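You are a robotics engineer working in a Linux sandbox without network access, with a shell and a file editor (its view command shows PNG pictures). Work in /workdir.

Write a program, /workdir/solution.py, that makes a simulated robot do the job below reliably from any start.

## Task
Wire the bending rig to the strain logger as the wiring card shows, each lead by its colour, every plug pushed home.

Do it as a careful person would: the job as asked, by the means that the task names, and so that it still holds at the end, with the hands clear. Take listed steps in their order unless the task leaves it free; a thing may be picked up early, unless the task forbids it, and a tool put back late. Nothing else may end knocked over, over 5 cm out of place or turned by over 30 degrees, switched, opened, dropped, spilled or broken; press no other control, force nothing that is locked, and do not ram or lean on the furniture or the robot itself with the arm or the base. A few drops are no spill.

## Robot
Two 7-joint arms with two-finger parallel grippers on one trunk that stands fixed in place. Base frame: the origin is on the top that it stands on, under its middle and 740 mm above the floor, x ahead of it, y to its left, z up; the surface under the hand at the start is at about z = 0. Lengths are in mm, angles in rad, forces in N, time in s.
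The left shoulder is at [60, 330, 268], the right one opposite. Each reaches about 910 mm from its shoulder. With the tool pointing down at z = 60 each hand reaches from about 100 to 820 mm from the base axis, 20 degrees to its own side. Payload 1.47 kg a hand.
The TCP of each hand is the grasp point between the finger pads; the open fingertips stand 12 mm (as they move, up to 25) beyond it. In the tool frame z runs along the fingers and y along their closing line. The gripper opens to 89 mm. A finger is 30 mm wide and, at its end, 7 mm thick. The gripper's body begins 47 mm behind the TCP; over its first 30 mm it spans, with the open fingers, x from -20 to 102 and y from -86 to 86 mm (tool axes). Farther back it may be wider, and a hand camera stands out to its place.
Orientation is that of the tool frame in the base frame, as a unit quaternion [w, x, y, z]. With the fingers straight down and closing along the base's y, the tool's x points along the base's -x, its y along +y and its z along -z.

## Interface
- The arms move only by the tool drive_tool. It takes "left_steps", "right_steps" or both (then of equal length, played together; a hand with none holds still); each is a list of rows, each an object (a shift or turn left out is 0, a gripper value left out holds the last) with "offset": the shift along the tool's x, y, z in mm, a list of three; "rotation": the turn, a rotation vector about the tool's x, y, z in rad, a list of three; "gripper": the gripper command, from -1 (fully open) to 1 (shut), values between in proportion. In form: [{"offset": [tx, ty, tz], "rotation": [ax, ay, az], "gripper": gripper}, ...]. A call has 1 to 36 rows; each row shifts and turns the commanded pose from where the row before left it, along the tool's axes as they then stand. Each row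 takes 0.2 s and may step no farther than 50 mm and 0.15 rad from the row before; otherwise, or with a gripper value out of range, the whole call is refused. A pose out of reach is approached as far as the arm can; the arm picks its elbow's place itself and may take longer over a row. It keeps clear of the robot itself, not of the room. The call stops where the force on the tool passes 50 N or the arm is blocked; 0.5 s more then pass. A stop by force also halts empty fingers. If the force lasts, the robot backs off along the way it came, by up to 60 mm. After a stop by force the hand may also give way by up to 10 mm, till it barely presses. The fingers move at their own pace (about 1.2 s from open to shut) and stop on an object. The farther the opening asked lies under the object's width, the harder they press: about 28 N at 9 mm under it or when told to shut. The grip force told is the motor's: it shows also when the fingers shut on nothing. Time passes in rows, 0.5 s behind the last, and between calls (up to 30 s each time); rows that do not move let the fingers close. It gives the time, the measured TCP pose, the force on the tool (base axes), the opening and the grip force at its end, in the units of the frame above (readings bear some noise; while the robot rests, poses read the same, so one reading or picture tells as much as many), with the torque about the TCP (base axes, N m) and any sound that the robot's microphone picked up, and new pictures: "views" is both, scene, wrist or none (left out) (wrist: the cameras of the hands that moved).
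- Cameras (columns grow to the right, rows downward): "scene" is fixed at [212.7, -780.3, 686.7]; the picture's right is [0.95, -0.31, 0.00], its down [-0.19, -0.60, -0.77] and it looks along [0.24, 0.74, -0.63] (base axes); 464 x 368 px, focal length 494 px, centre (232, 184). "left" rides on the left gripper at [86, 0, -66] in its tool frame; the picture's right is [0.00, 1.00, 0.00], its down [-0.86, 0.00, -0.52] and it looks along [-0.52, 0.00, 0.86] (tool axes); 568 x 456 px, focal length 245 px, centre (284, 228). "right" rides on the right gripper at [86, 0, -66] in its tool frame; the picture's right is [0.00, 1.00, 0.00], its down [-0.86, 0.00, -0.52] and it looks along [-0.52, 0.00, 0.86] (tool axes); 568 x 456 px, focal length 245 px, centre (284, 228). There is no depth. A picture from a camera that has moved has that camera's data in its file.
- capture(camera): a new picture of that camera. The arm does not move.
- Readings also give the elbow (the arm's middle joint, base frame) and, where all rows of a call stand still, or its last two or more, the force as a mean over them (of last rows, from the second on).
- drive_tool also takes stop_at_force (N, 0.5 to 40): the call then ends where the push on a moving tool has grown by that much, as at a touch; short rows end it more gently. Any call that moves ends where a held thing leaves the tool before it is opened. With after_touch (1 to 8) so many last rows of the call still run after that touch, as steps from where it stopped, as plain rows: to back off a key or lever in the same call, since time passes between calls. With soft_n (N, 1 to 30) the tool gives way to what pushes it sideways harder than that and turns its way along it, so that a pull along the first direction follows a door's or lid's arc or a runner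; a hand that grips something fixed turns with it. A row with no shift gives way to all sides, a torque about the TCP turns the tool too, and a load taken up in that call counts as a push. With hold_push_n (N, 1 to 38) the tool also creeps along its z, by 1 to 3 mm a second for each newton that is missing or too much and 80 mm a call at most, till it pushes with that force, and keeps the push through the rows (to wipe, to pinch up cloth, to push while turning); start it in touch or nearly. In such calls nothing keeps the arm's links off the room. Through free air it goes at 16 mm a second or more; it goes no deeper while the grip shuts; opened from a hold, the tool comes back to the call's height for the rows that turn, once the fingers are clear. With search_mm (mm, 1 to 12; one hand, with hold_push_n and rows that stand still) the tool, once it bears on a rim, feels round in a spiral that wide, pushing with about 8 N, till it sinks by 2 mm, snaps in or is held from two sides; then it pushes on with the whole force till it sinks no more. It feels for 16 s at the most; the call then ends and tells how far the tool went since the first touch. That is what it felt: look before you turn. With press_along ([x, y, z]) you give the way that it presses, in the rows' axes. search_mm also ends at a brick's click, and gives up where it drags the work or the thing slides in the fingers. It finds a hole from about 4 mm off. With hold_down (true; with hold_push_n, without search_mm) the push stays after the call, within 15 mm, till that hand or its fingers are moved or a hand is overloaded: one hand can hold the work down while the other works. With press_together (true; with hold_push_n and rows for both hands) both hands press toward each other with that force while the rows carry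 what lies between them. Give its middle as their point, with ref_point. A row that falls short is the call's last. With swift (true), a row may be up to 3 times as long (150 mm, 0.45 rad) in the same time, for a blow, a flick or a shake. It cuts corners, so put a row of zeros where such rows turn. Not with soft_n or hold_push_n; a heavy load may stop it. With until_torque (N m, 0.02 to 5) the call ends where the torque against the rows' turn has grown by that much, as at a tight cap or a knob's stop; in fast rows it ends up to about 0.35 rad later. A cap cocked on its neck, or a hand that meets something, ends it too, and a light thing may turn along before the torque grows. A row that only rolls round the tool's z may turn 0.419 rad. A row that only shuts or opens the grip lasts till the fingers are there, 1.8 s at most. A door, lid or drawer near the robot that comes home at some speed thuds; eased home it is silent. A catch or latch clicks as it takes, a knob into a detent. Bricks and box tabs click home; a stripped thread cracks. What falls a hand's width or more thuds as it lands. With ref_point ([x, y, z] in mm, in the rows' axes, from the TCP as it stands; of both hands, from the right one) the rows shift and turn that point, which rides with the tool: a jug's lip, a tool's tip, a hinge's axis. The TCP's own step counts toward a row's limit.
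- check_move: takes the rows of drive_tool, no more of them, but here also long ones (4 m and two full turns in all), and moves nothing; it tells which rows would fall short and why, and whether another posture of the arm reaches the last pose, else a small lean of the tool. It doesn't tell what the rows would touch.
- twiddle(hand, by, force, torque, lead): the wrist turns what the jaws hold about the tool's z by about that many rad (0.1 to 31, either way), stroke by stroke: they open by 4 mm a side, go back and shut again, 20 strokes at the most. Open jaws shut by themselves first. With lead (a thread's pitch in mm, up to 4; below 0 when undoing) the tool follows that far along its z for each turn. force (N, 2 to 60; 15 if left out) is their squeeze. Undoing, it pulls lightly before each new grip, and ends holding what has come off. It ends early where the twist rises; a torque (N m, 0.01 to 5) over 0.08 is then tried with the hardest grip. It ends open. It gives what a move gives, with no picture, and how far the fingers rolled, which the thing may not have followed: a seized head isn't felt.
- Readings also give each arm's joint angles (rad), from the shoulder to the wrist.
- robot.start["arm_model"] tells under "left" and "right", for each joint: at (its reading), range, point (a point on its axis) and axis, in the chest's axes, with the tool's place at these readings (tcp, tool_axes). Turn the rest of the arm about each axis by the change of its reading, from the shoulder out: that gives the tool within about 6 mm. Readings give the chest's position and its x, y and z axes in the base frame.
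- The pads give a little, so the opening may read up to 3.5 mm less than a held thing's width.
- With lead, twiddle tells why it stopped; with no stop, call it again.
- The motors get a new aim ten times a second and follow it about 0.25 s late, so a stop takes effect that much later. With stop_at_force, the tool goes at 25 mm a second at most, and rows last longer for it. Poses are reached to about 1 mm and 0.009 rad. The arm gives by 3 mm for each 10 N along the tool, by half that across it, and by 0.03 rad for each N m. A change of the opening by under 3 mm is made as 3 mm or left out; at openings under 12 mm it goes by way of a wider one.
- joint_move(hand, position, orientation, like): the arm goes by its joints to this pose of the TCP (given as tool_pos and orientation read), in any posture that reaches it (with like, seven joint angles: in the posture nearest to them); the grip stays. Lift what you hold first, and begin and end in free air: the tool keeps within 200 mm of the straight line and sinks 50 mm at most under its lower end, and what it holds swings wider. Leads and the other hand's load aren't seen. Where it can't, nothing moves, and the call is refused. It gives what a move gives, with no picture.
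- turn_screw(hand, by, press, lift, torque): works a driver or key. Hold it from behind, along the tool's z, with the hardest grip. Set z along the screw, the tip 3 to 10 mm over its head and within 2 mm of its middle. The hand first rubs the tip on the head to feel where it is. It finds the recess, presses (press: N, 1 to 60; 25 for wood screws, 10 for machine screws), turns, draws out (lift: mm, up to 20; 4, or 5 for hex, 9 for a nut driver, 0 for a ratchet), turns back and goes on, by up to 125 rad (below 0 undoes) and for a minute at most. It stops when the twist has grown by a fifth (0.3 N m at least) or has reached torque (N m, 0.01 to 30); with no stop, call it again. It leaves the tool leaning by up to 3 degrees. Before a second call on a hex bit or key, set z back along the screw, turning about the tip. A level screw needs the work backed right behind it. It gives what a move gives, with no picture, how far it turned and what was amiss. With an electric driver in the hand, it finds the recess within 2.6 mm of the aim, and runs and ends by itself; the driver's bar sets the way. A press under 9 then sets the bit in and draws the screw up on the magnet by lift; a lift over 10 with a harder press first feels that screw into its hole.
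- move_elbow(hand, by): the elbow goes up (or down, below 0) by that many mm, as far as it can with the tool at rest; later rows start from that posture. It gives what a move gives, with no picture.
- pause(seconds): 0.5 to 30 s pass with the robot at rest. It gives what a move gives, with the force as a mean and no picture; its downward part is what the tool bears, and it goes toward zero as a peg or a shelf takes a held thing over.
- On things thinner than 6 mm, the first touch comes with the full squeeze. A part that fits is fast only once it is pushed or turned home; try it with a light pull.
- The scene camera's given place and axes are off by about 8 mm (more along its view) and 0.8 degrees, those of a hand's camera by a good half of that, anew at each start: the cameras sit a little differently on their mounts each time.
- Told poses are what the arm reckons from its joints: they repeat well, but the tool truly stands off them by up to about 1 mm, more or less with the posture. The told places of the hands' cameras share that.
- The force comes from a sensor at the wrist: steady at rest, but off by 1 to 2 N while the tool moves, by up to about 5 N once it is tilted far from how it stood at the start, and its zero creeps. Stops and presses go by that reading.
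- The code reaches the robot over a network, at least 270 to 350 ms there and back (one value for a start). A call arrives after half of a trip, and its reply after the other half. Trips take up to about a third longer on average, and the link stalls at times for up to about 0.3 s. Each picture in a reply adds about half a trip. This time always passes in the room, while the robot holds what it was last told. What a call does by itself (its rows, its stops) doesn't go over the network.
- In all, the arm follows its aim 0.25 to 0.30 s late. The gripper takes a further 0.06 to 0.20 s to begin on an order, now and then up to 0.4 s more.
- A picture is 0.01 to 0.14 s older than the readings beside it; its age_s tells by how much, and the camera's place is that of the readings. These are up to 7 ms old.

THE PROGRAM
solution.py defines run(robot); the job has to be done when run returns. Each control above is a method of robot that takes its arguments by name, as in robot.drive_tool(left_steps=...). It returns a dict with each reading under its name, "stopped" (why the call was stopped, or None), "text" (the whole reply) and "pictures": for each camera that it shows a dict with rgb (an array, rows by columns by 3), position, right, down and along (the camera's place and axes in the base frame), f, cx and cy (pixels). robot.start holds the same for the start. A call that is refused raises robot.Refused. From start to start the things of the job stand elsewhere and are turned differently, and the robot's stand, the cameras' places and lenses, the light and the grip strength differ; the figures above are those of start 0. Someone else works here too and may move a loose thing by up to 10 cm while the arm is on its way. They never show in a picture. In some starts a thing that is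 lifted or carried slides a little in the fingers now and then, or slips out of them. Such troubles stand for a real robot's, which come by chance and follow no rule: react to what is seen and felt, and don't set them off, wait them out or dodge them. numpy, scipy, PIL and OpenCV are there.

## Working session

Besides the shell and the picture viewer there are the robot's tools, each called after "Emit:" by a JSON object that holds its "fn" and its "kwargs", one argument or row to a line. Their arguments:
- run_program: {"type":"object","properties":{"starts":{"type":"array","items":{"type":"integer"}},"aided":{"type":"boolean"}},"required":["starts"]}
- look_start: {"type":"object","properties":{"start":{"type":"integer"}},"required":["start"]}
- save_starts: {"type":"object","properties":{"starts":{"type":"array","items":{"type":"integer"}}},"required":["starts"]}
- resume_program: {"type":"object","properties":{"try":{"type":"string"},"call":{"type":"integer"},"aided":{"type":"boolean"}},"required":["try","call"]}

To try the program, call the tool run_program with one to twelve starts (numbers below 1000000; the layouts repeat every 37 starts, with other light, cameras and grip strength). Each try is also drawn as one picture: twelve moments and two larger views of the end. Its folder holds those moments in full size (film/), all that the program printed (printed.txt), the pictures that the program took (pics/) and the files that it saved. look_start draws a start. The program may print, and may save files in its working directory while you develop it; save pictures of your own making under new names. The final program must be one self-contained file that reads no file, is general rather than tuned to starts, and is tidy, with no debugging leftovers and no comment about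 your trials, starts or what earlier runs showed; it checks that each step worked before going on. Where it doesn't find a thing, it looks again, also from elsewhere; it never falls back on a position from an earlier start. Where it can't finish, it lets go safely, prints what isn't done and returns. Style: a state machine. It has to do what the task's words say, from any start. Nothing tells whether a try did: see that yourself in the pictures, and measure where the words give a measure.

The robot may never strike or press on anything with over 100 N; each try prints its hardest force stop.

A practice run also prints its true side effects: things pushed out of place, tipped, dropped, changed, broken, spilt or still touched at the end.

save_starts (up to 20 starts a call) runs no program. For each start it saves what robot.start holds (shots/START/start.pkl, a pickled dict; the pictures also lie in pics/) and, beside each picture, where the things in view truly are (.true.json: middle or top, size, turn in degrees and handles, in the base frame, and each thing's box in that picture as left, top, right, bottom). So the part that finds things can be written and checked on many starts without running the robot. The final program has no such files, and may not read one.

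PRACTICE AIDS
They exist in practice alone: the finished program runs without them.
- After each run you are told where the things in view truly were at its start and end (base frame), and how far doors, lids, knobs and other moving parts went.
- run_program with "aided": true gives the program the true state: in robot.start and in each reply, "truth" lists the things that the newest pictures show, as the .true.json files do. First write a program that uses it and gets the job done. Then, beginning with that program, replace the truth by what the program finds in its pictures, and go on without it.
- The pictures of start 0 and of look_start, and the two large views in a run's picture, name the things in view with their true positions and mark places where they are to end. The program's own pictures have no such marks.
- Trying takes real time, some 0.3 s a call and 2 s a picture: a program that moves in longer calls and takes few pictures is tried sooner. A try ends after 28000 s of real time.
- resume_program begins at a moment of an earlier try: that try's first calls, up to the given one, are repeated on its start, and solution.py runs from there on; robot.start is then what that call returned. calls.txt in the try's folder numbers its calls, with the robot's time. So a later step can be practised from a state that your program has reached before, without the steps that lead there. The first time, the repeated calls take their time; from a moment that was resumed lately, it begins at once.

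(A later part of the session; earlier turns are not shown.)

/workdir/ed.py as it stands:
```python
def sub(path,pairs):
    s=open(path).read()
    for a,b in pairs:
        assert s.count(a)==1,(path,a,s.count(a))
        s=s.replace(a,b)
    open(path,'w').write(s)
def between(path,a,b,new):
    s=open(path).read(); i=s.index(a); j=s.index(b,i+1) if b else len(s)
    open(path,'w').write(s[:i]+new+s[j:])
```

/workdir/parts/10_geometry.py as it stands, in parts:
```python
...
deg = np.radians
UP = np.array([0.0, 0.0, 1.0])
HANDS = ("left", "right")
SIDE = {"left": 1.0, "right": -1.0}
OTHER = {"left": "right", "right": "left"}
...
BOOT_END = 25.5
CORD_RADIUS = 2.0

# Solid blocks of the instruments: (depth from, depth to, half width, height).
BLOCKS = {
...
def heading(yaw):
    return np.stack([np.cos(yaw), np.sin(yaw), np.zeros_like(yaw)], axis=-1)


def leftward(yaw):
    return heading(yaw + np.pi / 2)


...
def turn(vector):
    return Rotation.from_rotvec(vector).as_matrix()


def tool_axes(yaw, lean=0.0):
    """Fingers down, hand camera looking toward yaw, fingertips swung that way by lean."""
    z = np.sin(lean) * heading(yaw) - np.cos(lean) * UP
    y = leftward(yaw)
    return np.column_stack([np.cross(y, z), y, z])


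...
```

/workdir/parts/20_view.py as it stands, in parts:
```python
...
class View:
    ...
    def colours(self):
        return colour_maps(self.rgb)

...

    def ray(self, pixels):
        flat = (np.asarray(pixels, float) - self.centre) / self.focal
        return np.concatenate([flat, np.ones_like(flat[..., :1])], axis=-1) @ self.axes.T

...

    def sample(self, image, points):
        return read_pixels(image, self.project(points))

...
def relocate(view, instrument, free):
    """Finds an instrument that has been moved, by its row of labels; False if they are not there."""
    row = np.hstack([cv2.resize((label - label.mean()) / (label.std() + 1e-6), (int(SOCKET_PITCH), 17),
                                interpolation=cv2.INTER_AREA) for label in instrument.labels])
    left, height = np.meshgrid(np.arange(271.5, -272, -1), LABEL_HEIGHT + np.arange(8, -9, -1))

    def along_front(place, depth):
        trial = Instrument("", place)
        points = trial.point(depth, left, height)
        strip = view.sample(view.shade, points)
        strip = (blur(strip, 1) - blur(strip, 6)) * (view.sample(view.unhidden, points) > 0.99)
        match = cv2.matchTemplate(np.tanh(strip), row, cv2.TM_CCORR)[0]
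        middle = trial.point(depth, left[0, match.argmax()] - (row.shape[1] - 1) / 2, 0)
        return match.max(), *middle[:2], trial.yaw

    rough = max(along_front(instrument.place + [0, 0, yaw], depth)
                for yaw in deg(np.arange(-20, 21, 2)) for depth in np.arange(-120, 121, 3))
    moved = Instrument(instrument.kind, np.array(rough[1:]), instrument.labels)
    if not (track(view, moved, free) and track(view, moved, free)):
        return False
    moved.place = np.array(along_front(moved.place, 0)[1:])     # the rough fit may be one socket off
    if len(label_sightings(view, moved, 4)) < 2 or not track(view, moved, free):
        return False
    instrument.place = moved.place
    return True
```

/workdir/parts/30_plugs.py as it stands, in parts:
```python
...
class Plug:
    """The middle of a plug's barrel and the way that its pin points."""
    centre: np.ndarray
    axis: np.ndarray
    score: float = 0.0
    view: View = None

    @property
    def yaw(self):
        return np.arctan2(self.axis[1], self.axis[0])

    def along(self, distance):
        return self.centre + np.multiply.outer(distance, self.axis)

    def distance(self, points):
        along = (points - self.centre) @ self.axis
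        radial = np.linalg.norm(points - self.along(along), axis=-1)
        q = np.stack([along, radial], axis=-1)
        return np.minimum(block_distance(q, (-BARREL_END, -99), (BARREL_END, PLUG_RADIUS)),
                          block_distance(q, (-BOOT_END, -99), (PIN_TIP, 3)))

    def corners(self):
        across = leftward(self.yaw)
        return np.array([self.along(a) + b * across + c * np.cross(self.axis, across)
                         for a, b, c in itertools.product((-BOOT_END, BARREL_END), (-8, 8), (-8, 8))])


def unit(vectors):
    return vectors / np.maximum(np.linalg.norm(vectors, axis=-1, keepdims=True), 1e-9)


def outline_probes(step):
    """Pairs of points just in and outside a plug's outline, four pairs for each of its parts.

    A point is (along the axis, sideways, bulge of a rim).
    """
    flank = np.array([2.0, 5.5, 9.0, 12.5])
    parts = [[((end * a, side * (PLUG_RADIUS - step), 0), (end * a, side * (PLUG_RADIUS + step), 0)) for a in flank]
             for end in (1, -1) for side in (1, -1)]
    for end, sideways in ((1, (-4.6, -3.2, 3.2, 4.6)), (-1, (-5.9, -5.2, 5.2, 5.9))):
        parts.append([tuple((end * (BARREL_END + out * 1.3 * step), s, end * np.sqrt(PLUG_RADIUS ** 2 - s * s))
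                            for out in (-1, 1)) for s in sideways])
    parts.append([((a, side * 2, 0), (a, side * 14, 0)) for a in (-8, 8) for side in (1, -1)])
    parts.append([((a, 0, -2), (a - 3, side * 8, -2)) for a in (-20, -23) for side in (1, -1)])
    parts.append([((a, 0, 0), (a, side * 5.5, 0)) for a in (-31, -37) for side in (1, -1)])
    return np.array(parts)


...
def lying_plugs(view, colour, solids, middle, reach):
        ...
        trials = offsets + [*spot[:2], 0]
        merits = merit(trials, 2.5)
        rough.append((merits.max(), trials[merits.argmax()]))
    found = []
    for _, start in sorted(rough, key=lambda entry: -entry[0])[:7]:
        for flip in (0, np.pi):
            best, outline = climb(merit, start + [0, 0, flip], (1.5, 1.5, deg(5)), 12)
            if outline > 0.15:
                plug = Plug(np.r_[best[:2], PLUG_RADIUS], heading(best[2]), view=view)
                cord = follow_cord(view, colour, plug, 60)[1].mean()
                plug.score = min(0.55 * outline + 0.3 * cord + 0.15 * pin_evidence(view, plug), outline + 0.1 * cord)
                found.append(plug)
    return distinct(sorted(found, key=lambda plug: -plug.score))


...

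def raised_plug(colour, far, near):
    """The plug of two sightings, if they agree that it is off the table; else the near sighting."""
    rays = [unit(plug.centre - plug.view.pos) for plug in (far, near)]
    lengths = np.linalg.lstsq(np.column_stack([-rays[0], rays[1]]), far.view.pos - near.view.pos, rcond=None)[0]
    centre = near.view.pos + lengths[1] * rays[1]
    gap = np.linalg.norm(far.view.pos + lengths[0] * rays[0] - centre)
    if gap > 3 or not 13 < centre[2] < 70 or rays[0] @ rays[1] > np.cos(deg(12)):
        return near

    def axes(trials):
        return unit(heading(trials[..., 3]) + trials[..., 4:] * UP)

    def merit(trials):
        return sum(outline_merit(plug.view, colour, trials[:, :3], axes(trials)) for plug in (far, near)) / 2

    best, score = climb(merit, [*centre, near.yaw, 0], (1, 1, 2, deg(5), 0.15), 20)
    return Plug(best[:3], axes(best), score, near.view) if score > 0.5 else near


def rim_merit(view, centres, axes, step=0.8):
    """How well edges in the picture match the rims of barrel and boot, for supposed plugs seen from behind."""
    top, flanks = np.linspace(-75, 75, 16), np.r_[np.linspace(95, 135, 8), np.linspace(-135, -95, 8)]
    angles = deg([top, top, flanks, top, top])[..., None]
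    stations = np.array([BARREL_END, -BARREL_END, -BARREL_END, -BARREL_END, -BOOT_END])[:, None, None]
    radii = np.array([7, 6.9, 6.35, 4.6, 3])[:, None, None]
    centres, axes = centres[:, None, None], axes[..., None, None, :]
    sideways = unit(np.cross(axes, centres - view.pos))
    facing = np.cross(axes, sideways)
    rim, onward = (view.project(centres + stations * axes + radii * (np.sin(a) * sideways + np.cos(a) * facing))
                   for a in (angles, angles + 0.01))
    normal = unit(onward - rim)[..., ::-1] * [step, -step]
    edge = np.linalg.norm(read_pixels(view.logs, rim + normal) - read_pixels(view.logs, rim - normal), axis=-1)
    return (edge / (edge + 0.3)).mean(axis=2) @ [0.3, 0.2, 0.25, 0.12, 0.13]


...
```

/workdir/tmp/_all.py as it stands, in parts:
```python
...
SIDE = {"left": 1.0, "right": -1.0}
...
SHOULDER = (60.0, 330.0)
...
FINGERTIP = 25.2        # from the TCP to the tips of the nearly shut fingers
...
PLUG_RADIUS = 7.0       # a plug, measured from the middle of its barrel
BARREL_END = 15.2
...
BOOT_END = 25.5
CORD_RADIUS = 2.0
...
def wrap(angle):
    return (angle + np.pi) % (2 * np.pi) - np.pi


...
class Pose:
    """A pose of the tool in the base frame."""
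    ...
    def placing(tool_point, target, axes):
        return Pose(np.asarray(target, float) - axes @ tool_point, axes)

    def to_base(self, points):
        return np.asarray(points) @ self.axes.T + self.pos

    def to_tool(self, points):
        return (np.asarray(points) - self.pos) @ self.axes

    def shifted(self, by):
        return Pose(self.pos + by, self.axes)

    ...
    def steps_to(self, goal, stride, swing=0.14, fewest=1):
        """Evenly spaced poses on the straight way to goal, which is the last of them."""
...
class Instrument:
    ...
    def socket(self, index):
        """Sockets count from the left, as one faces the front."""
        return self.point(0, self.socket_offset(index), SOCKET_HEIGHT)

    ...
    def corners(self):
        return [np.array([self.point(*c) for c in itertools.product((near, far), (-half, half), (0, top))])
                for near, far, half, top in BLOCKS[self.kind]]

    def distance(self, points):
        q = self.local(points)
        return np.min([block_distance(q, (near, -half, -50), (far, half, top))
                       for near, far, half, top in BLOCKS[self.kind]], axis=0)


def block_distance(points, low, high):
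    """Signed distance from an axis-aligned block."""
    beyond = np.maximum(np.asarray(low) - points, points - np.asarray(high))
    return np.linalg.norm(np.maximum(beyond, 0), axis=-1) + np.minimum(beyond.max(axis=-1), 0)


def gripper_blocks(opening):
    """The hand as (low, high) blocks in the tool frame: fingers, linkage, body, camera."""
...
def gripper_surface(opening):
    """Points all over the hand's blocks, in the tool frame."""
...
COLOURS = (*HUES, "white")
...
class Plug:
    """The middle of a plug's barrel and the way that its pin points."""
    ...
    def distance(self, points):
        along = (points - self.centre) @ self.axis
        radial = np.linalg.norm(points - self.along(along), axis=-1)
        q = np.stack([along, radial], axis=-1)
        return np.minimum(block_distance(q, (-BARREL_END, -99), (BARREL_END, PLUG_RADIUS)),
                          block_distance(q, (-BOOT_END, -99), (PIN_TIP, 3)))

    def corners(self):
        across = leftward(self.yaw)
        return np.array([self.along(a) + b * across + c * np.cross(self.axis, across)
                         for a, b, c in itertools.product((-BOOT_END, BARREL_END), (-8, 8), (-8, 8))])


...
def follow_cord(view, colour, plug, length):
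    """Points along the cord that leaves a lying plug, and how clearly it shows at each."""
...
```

```bash
cd /workdir && cp -r parts tmp/parts_019 && cat ed.py && python3 - <<'E'
from ed import sub, between
# ---- geometry
sub('parts/10_geometry.py',[
('''def tool_axes(yaw, lean=0.0):
    """Fingers down, hand camera looking toward yaw, fingertips swung that way by lean."""
    z = np.sin(lean) * heading(yaw) - np.cos(lean) * UP
    y = leftward(yaw)
    return np.column_stack([np.cross(y, z), y, z])
''','''def unit(vectors):
    return vectors / np.maximum(np.linalg.norm(vectors, axis=-1, keepdims=True), 1e-9)


def tool_axes(yaw, lean=0.0, tilt=0.0):
    """Fingers down and hand camera looking toward yaw; lean swings the fingertips that way, tilt to the right."""
    z = np.sin(lean) * heading(yaw) - np.cos(lean) * UP
    y = leftward(yaw)
    return turn(-tilt * heading(yaw)) @ np.column_stack([np.cross(y, z), y, z])
'''),
('''    @property
    def lean(self):
        return np.arcsin(-self.axes[2, 0])

''',''),
("UP = np.array([0.0, 0.0, 1.0])\n","UP = np.array([0.0, 0.0, 1.0])\nFLAT = np.array([1.0, 1.0, 0.0])\n"),
("CORD_RADIUS = 2.0\n","CORD_RADIUS = 2.0\nCORD_LENGTH = 470.0\n"),
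])
between('parts/20_view.py','    def ray(self, pixels):','    def sample(self, image, points):','')
between('parts/30_plugs.py','def unit(vectors):','def outline_probes(step):','')
between('parts/30_plugs.py','def raised_plug(','def rim_merit(','')
sub('parts/30_plugs.py',[("    view: View = None\n",""),(", view=view)",")")])
sub('parts/20_view.py',[("deg(np.arange(-20, 21, 2))","deg(np.arange(-30, 31, 2))")])
E
grep -n "\.ray(\|on_level\|\.view\b" parts/[0-9]*.py
```

```text
def sub(path,pairs):
    s=open(path).read()
    for a,b in pairs:
        assert s.count(a)==1,(path,a,s.count(a))
        s=s.replace(a,b)
    open(path,'w').write(s)
def between(path,a,b,new):
    s=open(path).read(); i=s.index(a); j=s.index(b,i+1) if b else len(s)
    open(path,'w').write(s[:i]+new+s[j:])
parts/40_card.py:21:            bars.append(ends[np.argsort(-view.ray(ends)[:, 1])])
```

```bash
cd /workdir && python3 - <<'E'
from ed import sub, between
sub('parts/20_view.py',[('    def sample(self, image, points):','''    def ray(self, pixels):
        flat = (np.asarray(pixels, float) - self.centre) / self.focal
        return np.concatenate([flat, np.ones_like(flat[..., :1])], axis=-1) @ self.axes.T

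    def sample(self, image, points):''')])
E
cat > parts/45_bench.py <<'E'


# ---------------------------------------------------------------- planning

GRIP_LEAN = deg(4)                              # keeps the hand's body off the logger
GRIP_POINT = np.array([-7.0, 0.0, 20.0])        # where the barrel's middle sits in the fingers
BOOT_GRIP_POINT = np.array([-32.5, 0.0, 18.0])  # the same, when they hold the boot behind it
CORD_SPAN = 500.0                               # the farthest that a lead's plugs may be drawn apart
CRUISE_HEIGHT = 110.0
GRIP_WIDTH = {"barrel": 2 * PLUG_RADIUS, "ends": 2 * BARREL_END, "cord": 2 * CORD_RADIUS}


@dataclass(eq=False)
class End:
    """One end of a lead and the socket that it belongs in."""
    colour: str
    instrument: Instrument
    socket: int
    hand: str               # the one on the instrument's side
    socketed: bool = False  # its pin is in the socket
    home: bool = False      # and it is pushed all the way
    plug: Plug = None       # where it was last seen lying

    def seat(self):
        inward = self.instrument.inward
        return Plug(self.instrument.socket(self.socket) - BARREL_END * inward, inward)

    def gap(self, centre):
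        """How far a plug with its middle there is from being home."""
        return (self.seat().centre - centre) @ self.instrument.inward


@dataclass(eq=False)
class Grasp:
    """A hold on a plug's barrel, on the barrel's two ends or on the cord behind it."""
    end: End
    kind: str
    hand: str
    pose: Pose
    opening: float
    cost: float
    plug: Plug = None       # in the tool frame, once it is held
    tilt: float = None      # of the hand about the plug, at the socket
    tries: int = 0          # to find the hole

    @property
    def spot(self):
        return self.pose.to_base(FINGERTIP * UP) * FLAT

    def pose_for(self, centre, yaw, tilt=0.0):
        """The pose that puts the held plug there, level."""
        lean = np.arctan2(self.plug.axis[2], -self.plug.axis[0])
        return Pose.placing(self.plug.centre, centre, tool_axes(yaw, lean, tilt))


def wrist_turn(hand, yaw):
    """The tool's yaw, counted from the middle of what that wrist can turn."""
    return wrap(yaw - SIDE[hand] * np.pi / 2)


def shoulder_distance(hand, points):
    return np.hypot(points[..., 0] - SHOULDER[0], points[..., 1] - SIDE[hand] * SHOULDER[1])


def comfortable(hand, pose):
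    """Whether the pose is well clear of the arm's joint limits and of its own column."""
    wrist, camera = shoulder_distance(hand, pose.to_base([(0, 0, -150), (100, 0, -80)]))
    return 180 < wrist < 720 and camera > 115 and abs(wrist_turn(hand, pose.yaw)) < deg(112)


def wrist_room(hand, seat, tilt):
    """About how far the last joint is from its stop, which it meets when the hand points away from the shoulder."""
    bearing = np.arctan2(seat.centre[1] - SIDE[hand] * SHOULDER[1], seat.centre[0] - SHOULDER[0])
    return SIDE[hand] * (seat.yaw - bearing - 2 * tilt)


def level_distance(points, line):
    """From each point to the nearest point of a line, as seen from above."""
    return np.linalg.norm(points[..., None, :2] - line[:, :2], axis=-1).min(axis=-1, initial=999)


class Bench:
    """What is known of the things on the table, and the choice of grasps and places among them."""

    def __init__(self):
        self.instruments = {}
        self.ends = []
        self.views = []
        self.missed = []    # grasps that did not work

    def lead(self, colour):
        return [end for end in self.ends if end.colour == colour]

    def partner(self, end):
        return next(other for other in self.lead(end.colour) if other is not end)

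    def seated(self, but=None):
        return [end.seat() for end in self.ends if end.socketed and end is not but]

    def lying(self, but):
        return [end.plug for end in self.ends if end.plug and end is not but]

    def free_sockets(self, instrument):
        return [end.socket for end in self.ends if end.instrument is instrument and not end.socketed]

    def solids(self):
        return ([block for each in self.instruments.values() for block in each.corners()]
                + [plug.corners() for plug in self.seated()])

    def arch(self, colour):
        """Points along the bow that a lead makes in front of the instruments once both its plugs are in."""
        a, b = (end.seat() for end in self.lead(colour))
        t = np.linspace(0, 1, 50)
        blend = np.column_stack([(1 - t) ** 3, 3 * t * (1 - t) ** 2, 3 * t * t * (1 - t), t ** 3])
        for reach in range(40, 400, 10):
            bow = blend @ [*a.along([-BOOT_END, -reach]), *b.along([-reach, -BOOT_END])]
            if np.linalg.norm(np.diff(bow, axis=0), axis=1).sum() > CORD_LENGTH - 10:
                break
        return np.array([a.centre, *bow, b.centre])

    def arches(self, *coming):
        """The bows of the finished leads and of those in the coming colours."""
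        return np.reshape([self.arch(colour) for colour in COLOURS
                           if colour in coming or all(end.socketed for end in self.lead(colour))], (-1, 3))

    def covered_by(self, colour):
        """The ends of other leads whose plugs would be hard to get at under that finished lead."""
        arch = self.arch(colour)
        return [end for end in self.ends if end.plug and end.colour != colour and level_distance(end.plug.centre, arch)
                < (60 if self.instrument_distance(end.plug.centre) < 75 else 36)]

    def instrument_distance(self, points):
        return np.min([each.distance(points) for each in self.instruments.values()], axis=0, initial=999)

    @staticmethod
    def plug_clearance(pose, opening, plugs):
        if not plugs:
            return 999.0
        stations, radii = np.array([(-22, 4), (-10, 7.5), (-3, 7), (3, 7), (10, 7.5), (21, 1.5), (27, 1.5)]).T
        points = pose.to_tool([plug.along(stations) for plug in plugs])
        return min((block_distance(points, low, high) - radii).min() for low, high in gripper_blocks(opening))

    def clearance(self, pose, opening, but=None):
        """The room between the hand and all that is fixed: the instruments and the plugs in them."""
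        return min(self.instrument_distance(pose.to_base(gripper_surface(round(opening)))).min(),
                   self.plug_clearance(pose, opening, self.seated(but)))

    def tilts(self, end, hand):
        """Tilts of the hand at that end's socket, the best for its wrist and the other instrument's corner first."""
        seat = end.seat()

        def cost(tilt):
            pose = Pose.placing(GRIP_POINT, seat.along(-6), tool_axes(seat.yaw, GRIP_LEAN, tilt))
            lacking = max(4 - self.clearance(pose, 26, but=end), 0)
            return abs(tilt) + 2 * max(deg(22) - wrist_room(hand, seat, tilt), 0) + 0.3 * lacking

        return sorted(deg(np.arange(-25, 26, 5)), key=cost)

    # ------------------------------------------------------------ grasps

    def other_leads(self, colour, points):
        """Whether every view that shows a point has a lead of another colour there."""
        taken, shown = np.ones(points.shape[:-1], bool), np.zeros(points.shape[:-1], bool)
        for view in self.views:
            visible = view.sample(view.unhidden, points) > 0.99
            leads = view.sample(sum(view.leads[other] for other in COLOURS if other != colour), points) > 0.3
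            taken &= leads | ~visible
            shown |= visible
        return taken & shown

    def clutter(self, colour, footprints):
        """For each footprint, the shares of it with other cords on the table and in the air."""
        points = footprints[:, :, None] * FLAT + np.outer([3, 14, 22, 30, 38, 46], UP)
        taken = self.other_leads(colour, points)
        return taken[..., 0].mean(axis=1), taken[..., 1:].any(axis=-1).mean(axis=1)

    def rated(self, end, kind, options):
        """The options (hand, pose, opening, cost) that have room, as grasps, the best first."""
        grasps = []
        for hand, pose, opening, cost in options:
            if not comfortable(hand, pose) or min(self.clearance(pose.shifted(lift * UP), opening)
                                                  for lift in (0, 15, 30)) < 4:
                continue
            between = np.linspace(-opening / 2, opening / 2, 8)
            under = np.outer([-1, 1], opening / 2 + np.linspace(1, 7, 4)).ravel()
            low, high = self.clutter(end.colour, pose.to_base(
                [[(x, y, FINGERTIP) for x in np.linspace(-15, 15, 11) for y in strip] for strip in (between, under)]))
            crowding = max(2 - self.plug_clearance(pose, opening, self.lying(but=end)), 0)
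            cost += low @ {"barrel": (6, 4), "ends": (0.5, 0.5), "cord": (25, 10)}[kind] + high @ (10, 4) + 0.5 * crowding
            cost += 2 * sum(miss.kind == kind and np.linalg.norm(miss.pose.pos - pose.pos) < 20 for miss in self.missed)
            grasps.append(Grasp(end, kind, hand, pose, opening, cost))
        return sorted(grasps, key=lambda grasp: grasp.cost)

    def barrel_grasps(self, end):
        """Grasps from which the plug can be pushed in: across the barrel, the camera behind it."""
        axes = tool_axes(end.plug.yaw, GRIP_LEAN)
        return self.rated(end, "barrel", [
            (hand, Pose.placing(GRIP_POINT + [along, aside, 0], end.plug.centre, axes), opening,
             cost + 0.1 * abs(along) + 1.5 * (hand != end.hand))
            for hand in HANDS for along in (0, -4)
            for opening, aside, cost in ((26, 0, 0), (23, 1.5, 0.1), (23, -1.5, 0.1), (20, 0, 0.3))])

    def end_grasps(self, end):
        """Grasps along the plug, for which the hand needs little room beside it."""
        return self.rated(end, "ends", [
            (hand, Pose.placing(np.array([aside, 0, FINGERTIP + 1]), end.plug.centre,
                                tool_axes(end.plug.yaw + way * np.pi / 2, deg(lean))), 42,
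             1 + 0.03 * abs(lean) + 0.05 * abs(aside) + (hand != end.hand))
            for hand in HANDS for way in (1, -1) for lean in (0, 12, 24, -12) for aside in (0, -6)])

    def cord_grasps(self, end):
        """Pinches of the cord where it shows plainly."""
        traces = [follow_cord(view, end.colour, end.plug, 320) for view in self.views]
        points, shown = max(traces, key=lambda found: found[1].mean() + found[1][:10].mean())
        options = []
        for k in range(5, len(points) - 3, 2):
            if shown[k - 3:k + 4].min() > 0.45 and shown[:k].mean() > 0.5:
                run = points[k - 3] - points[k + 3]
                middle = points[k - 2:k + 3].mean(axis=0) * FLAT
                options += [(hand, Pose.placing(FINGERTIP * UP, middle, tool_axes(np.arctan2(run[1], run[0]) + flip)),
                             18, 2 + 0.02 * k + 0.3 * (hand != end.hand)) for hand in HANDS for flip in (0, np.pi)]
        return self.rated(end, "cord", options)

    # ------------------------------------------------------------ places

    def place_costs(self, end, centres, yaws, arches):
        """How awkward it would be to take that end's plug by its barrel in each of these places."""
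        centres = centres * FLAT + PLUG_RADIUS * UP
        cameras = centres - 95 * heading(yaws) + 65 * UP
        spots = np.array([(a, b) for a in np.linspace(-27, 15, 8) for b in np.linspace(-22, 22, 11)])
        low, high = self.clutter(end.colour, centres[:, None] + spots[:, :1] * heading(yaws)[:, None]
                                 + spots[:, 1:] * leftward(yaws)[:, None])
        shortfalls = [2 * (85 - self.instrument_distance(centres)), 2 * (45 - self.instrument_distance(cameras)),
                      210 - shoulder_distance(end.hand, centres), 0.3 * (170 - centres[:, 0]),
                      2 * (np.abs(centres[:, 1]) - 470), -0.5 * SIDE[end.hand] * centres[:, 1],
                      46 - level_distance(centres, arches),
                      *(2 * (32 - plug.distance(centres)) for plug in self.lying(but=end))]
        return np.maximum(shortfalls, 0).sum(axis=0) + 90 * low + 120 * high

    @staticmethod
    def outcomes(plug, spot, moves):
        """Where a plug comes to lie, and how turned, for each move of a spot on its lead; and how far it is pushed.

        A short piece of cord is stiff. A long one draws the plug straight after it, and buckles when pushed.
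        """
        start = plug.centre * FLAT
        length = np.linalg.norm(start - spot)
        stiff = np.clip((200 - length) / 140, 0, 1)
        trail = start - spot - moves
        pulled = np.maximum(np.linalg.norm(trail, axis=1) - length, 0)
        pushed = np.maximum(length - np.linalg.norm(trail, axis=1), 0) * (1 - stiff)
        limp = (stiff - 1) * pulled[:, None] * unit(trail) + 0.6 * np.outer(pushed, unit(start - spot))
        pointing = plug.axis + (1 - stiff) * pulled[:, None] / 60 * unit(trail)
        return start + stiff * moves + limp, np.arctan2(pointing[:, 1], pointing[:, 0]), pushed

    def best_shift(self, grasp, target, arches):
        """The move of a grasp on a lead that leaves the target's plug in the best place, and that place's cost."""
        moves = np.array([length * heading(deg(way)) for length in (*range(24, 120, 10), *range(120, 220, 20))
                          for way in range(0, 360, 15)])
        costs = 0.1 * np.linalg.norm(moves, axis=1) + 25 * self.crosses_arch(grasp, moves)
        for end in self.lead(target.colour):
            if end.plug:
                centres, yaws, pushed = self.outcomes(end.plug, grasp.spot, moves)
                costs += (1 if end is target else 0.4) * self.place_costs(end, centres, yaws, arches) + 0.15 * pushed
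            elif end.socketed:
                spare = CORD_SPAN - 30 - np.linalg.norm(grasp.spot - target.plug.centre)
                spans = np.linalg.norm(grasp.spot + [0 * UP, *moves] - end.seat().centre, axis=1)
                costs[spans[1:] > max(spare, spans[0])] = np.inf
        for k in np.argsort(costs)[:np.isfinite(costs).sum()]:
            if all(comfortable(grasp.hand, pose) and self.clearance(pose, grasp.opening) > 4
                   for pose in grasp.pose.steps_to(grasp.pose.shifted(moves[k]), 30)):
                return moves[k], costs[k]
        return 0 * UP, np.inf

    def crosses_arch(self, grasp, moves):
        """Whether the fingers would sweep a finished lead on each of these moves."""
        ways = grasp.spot + np.multiply.outer(np.linspace(0.2, 1, 9), moves)
        return level_distance(ways, self.arches()).min(axis=0) < 30
E
```

```text
(no output)
```

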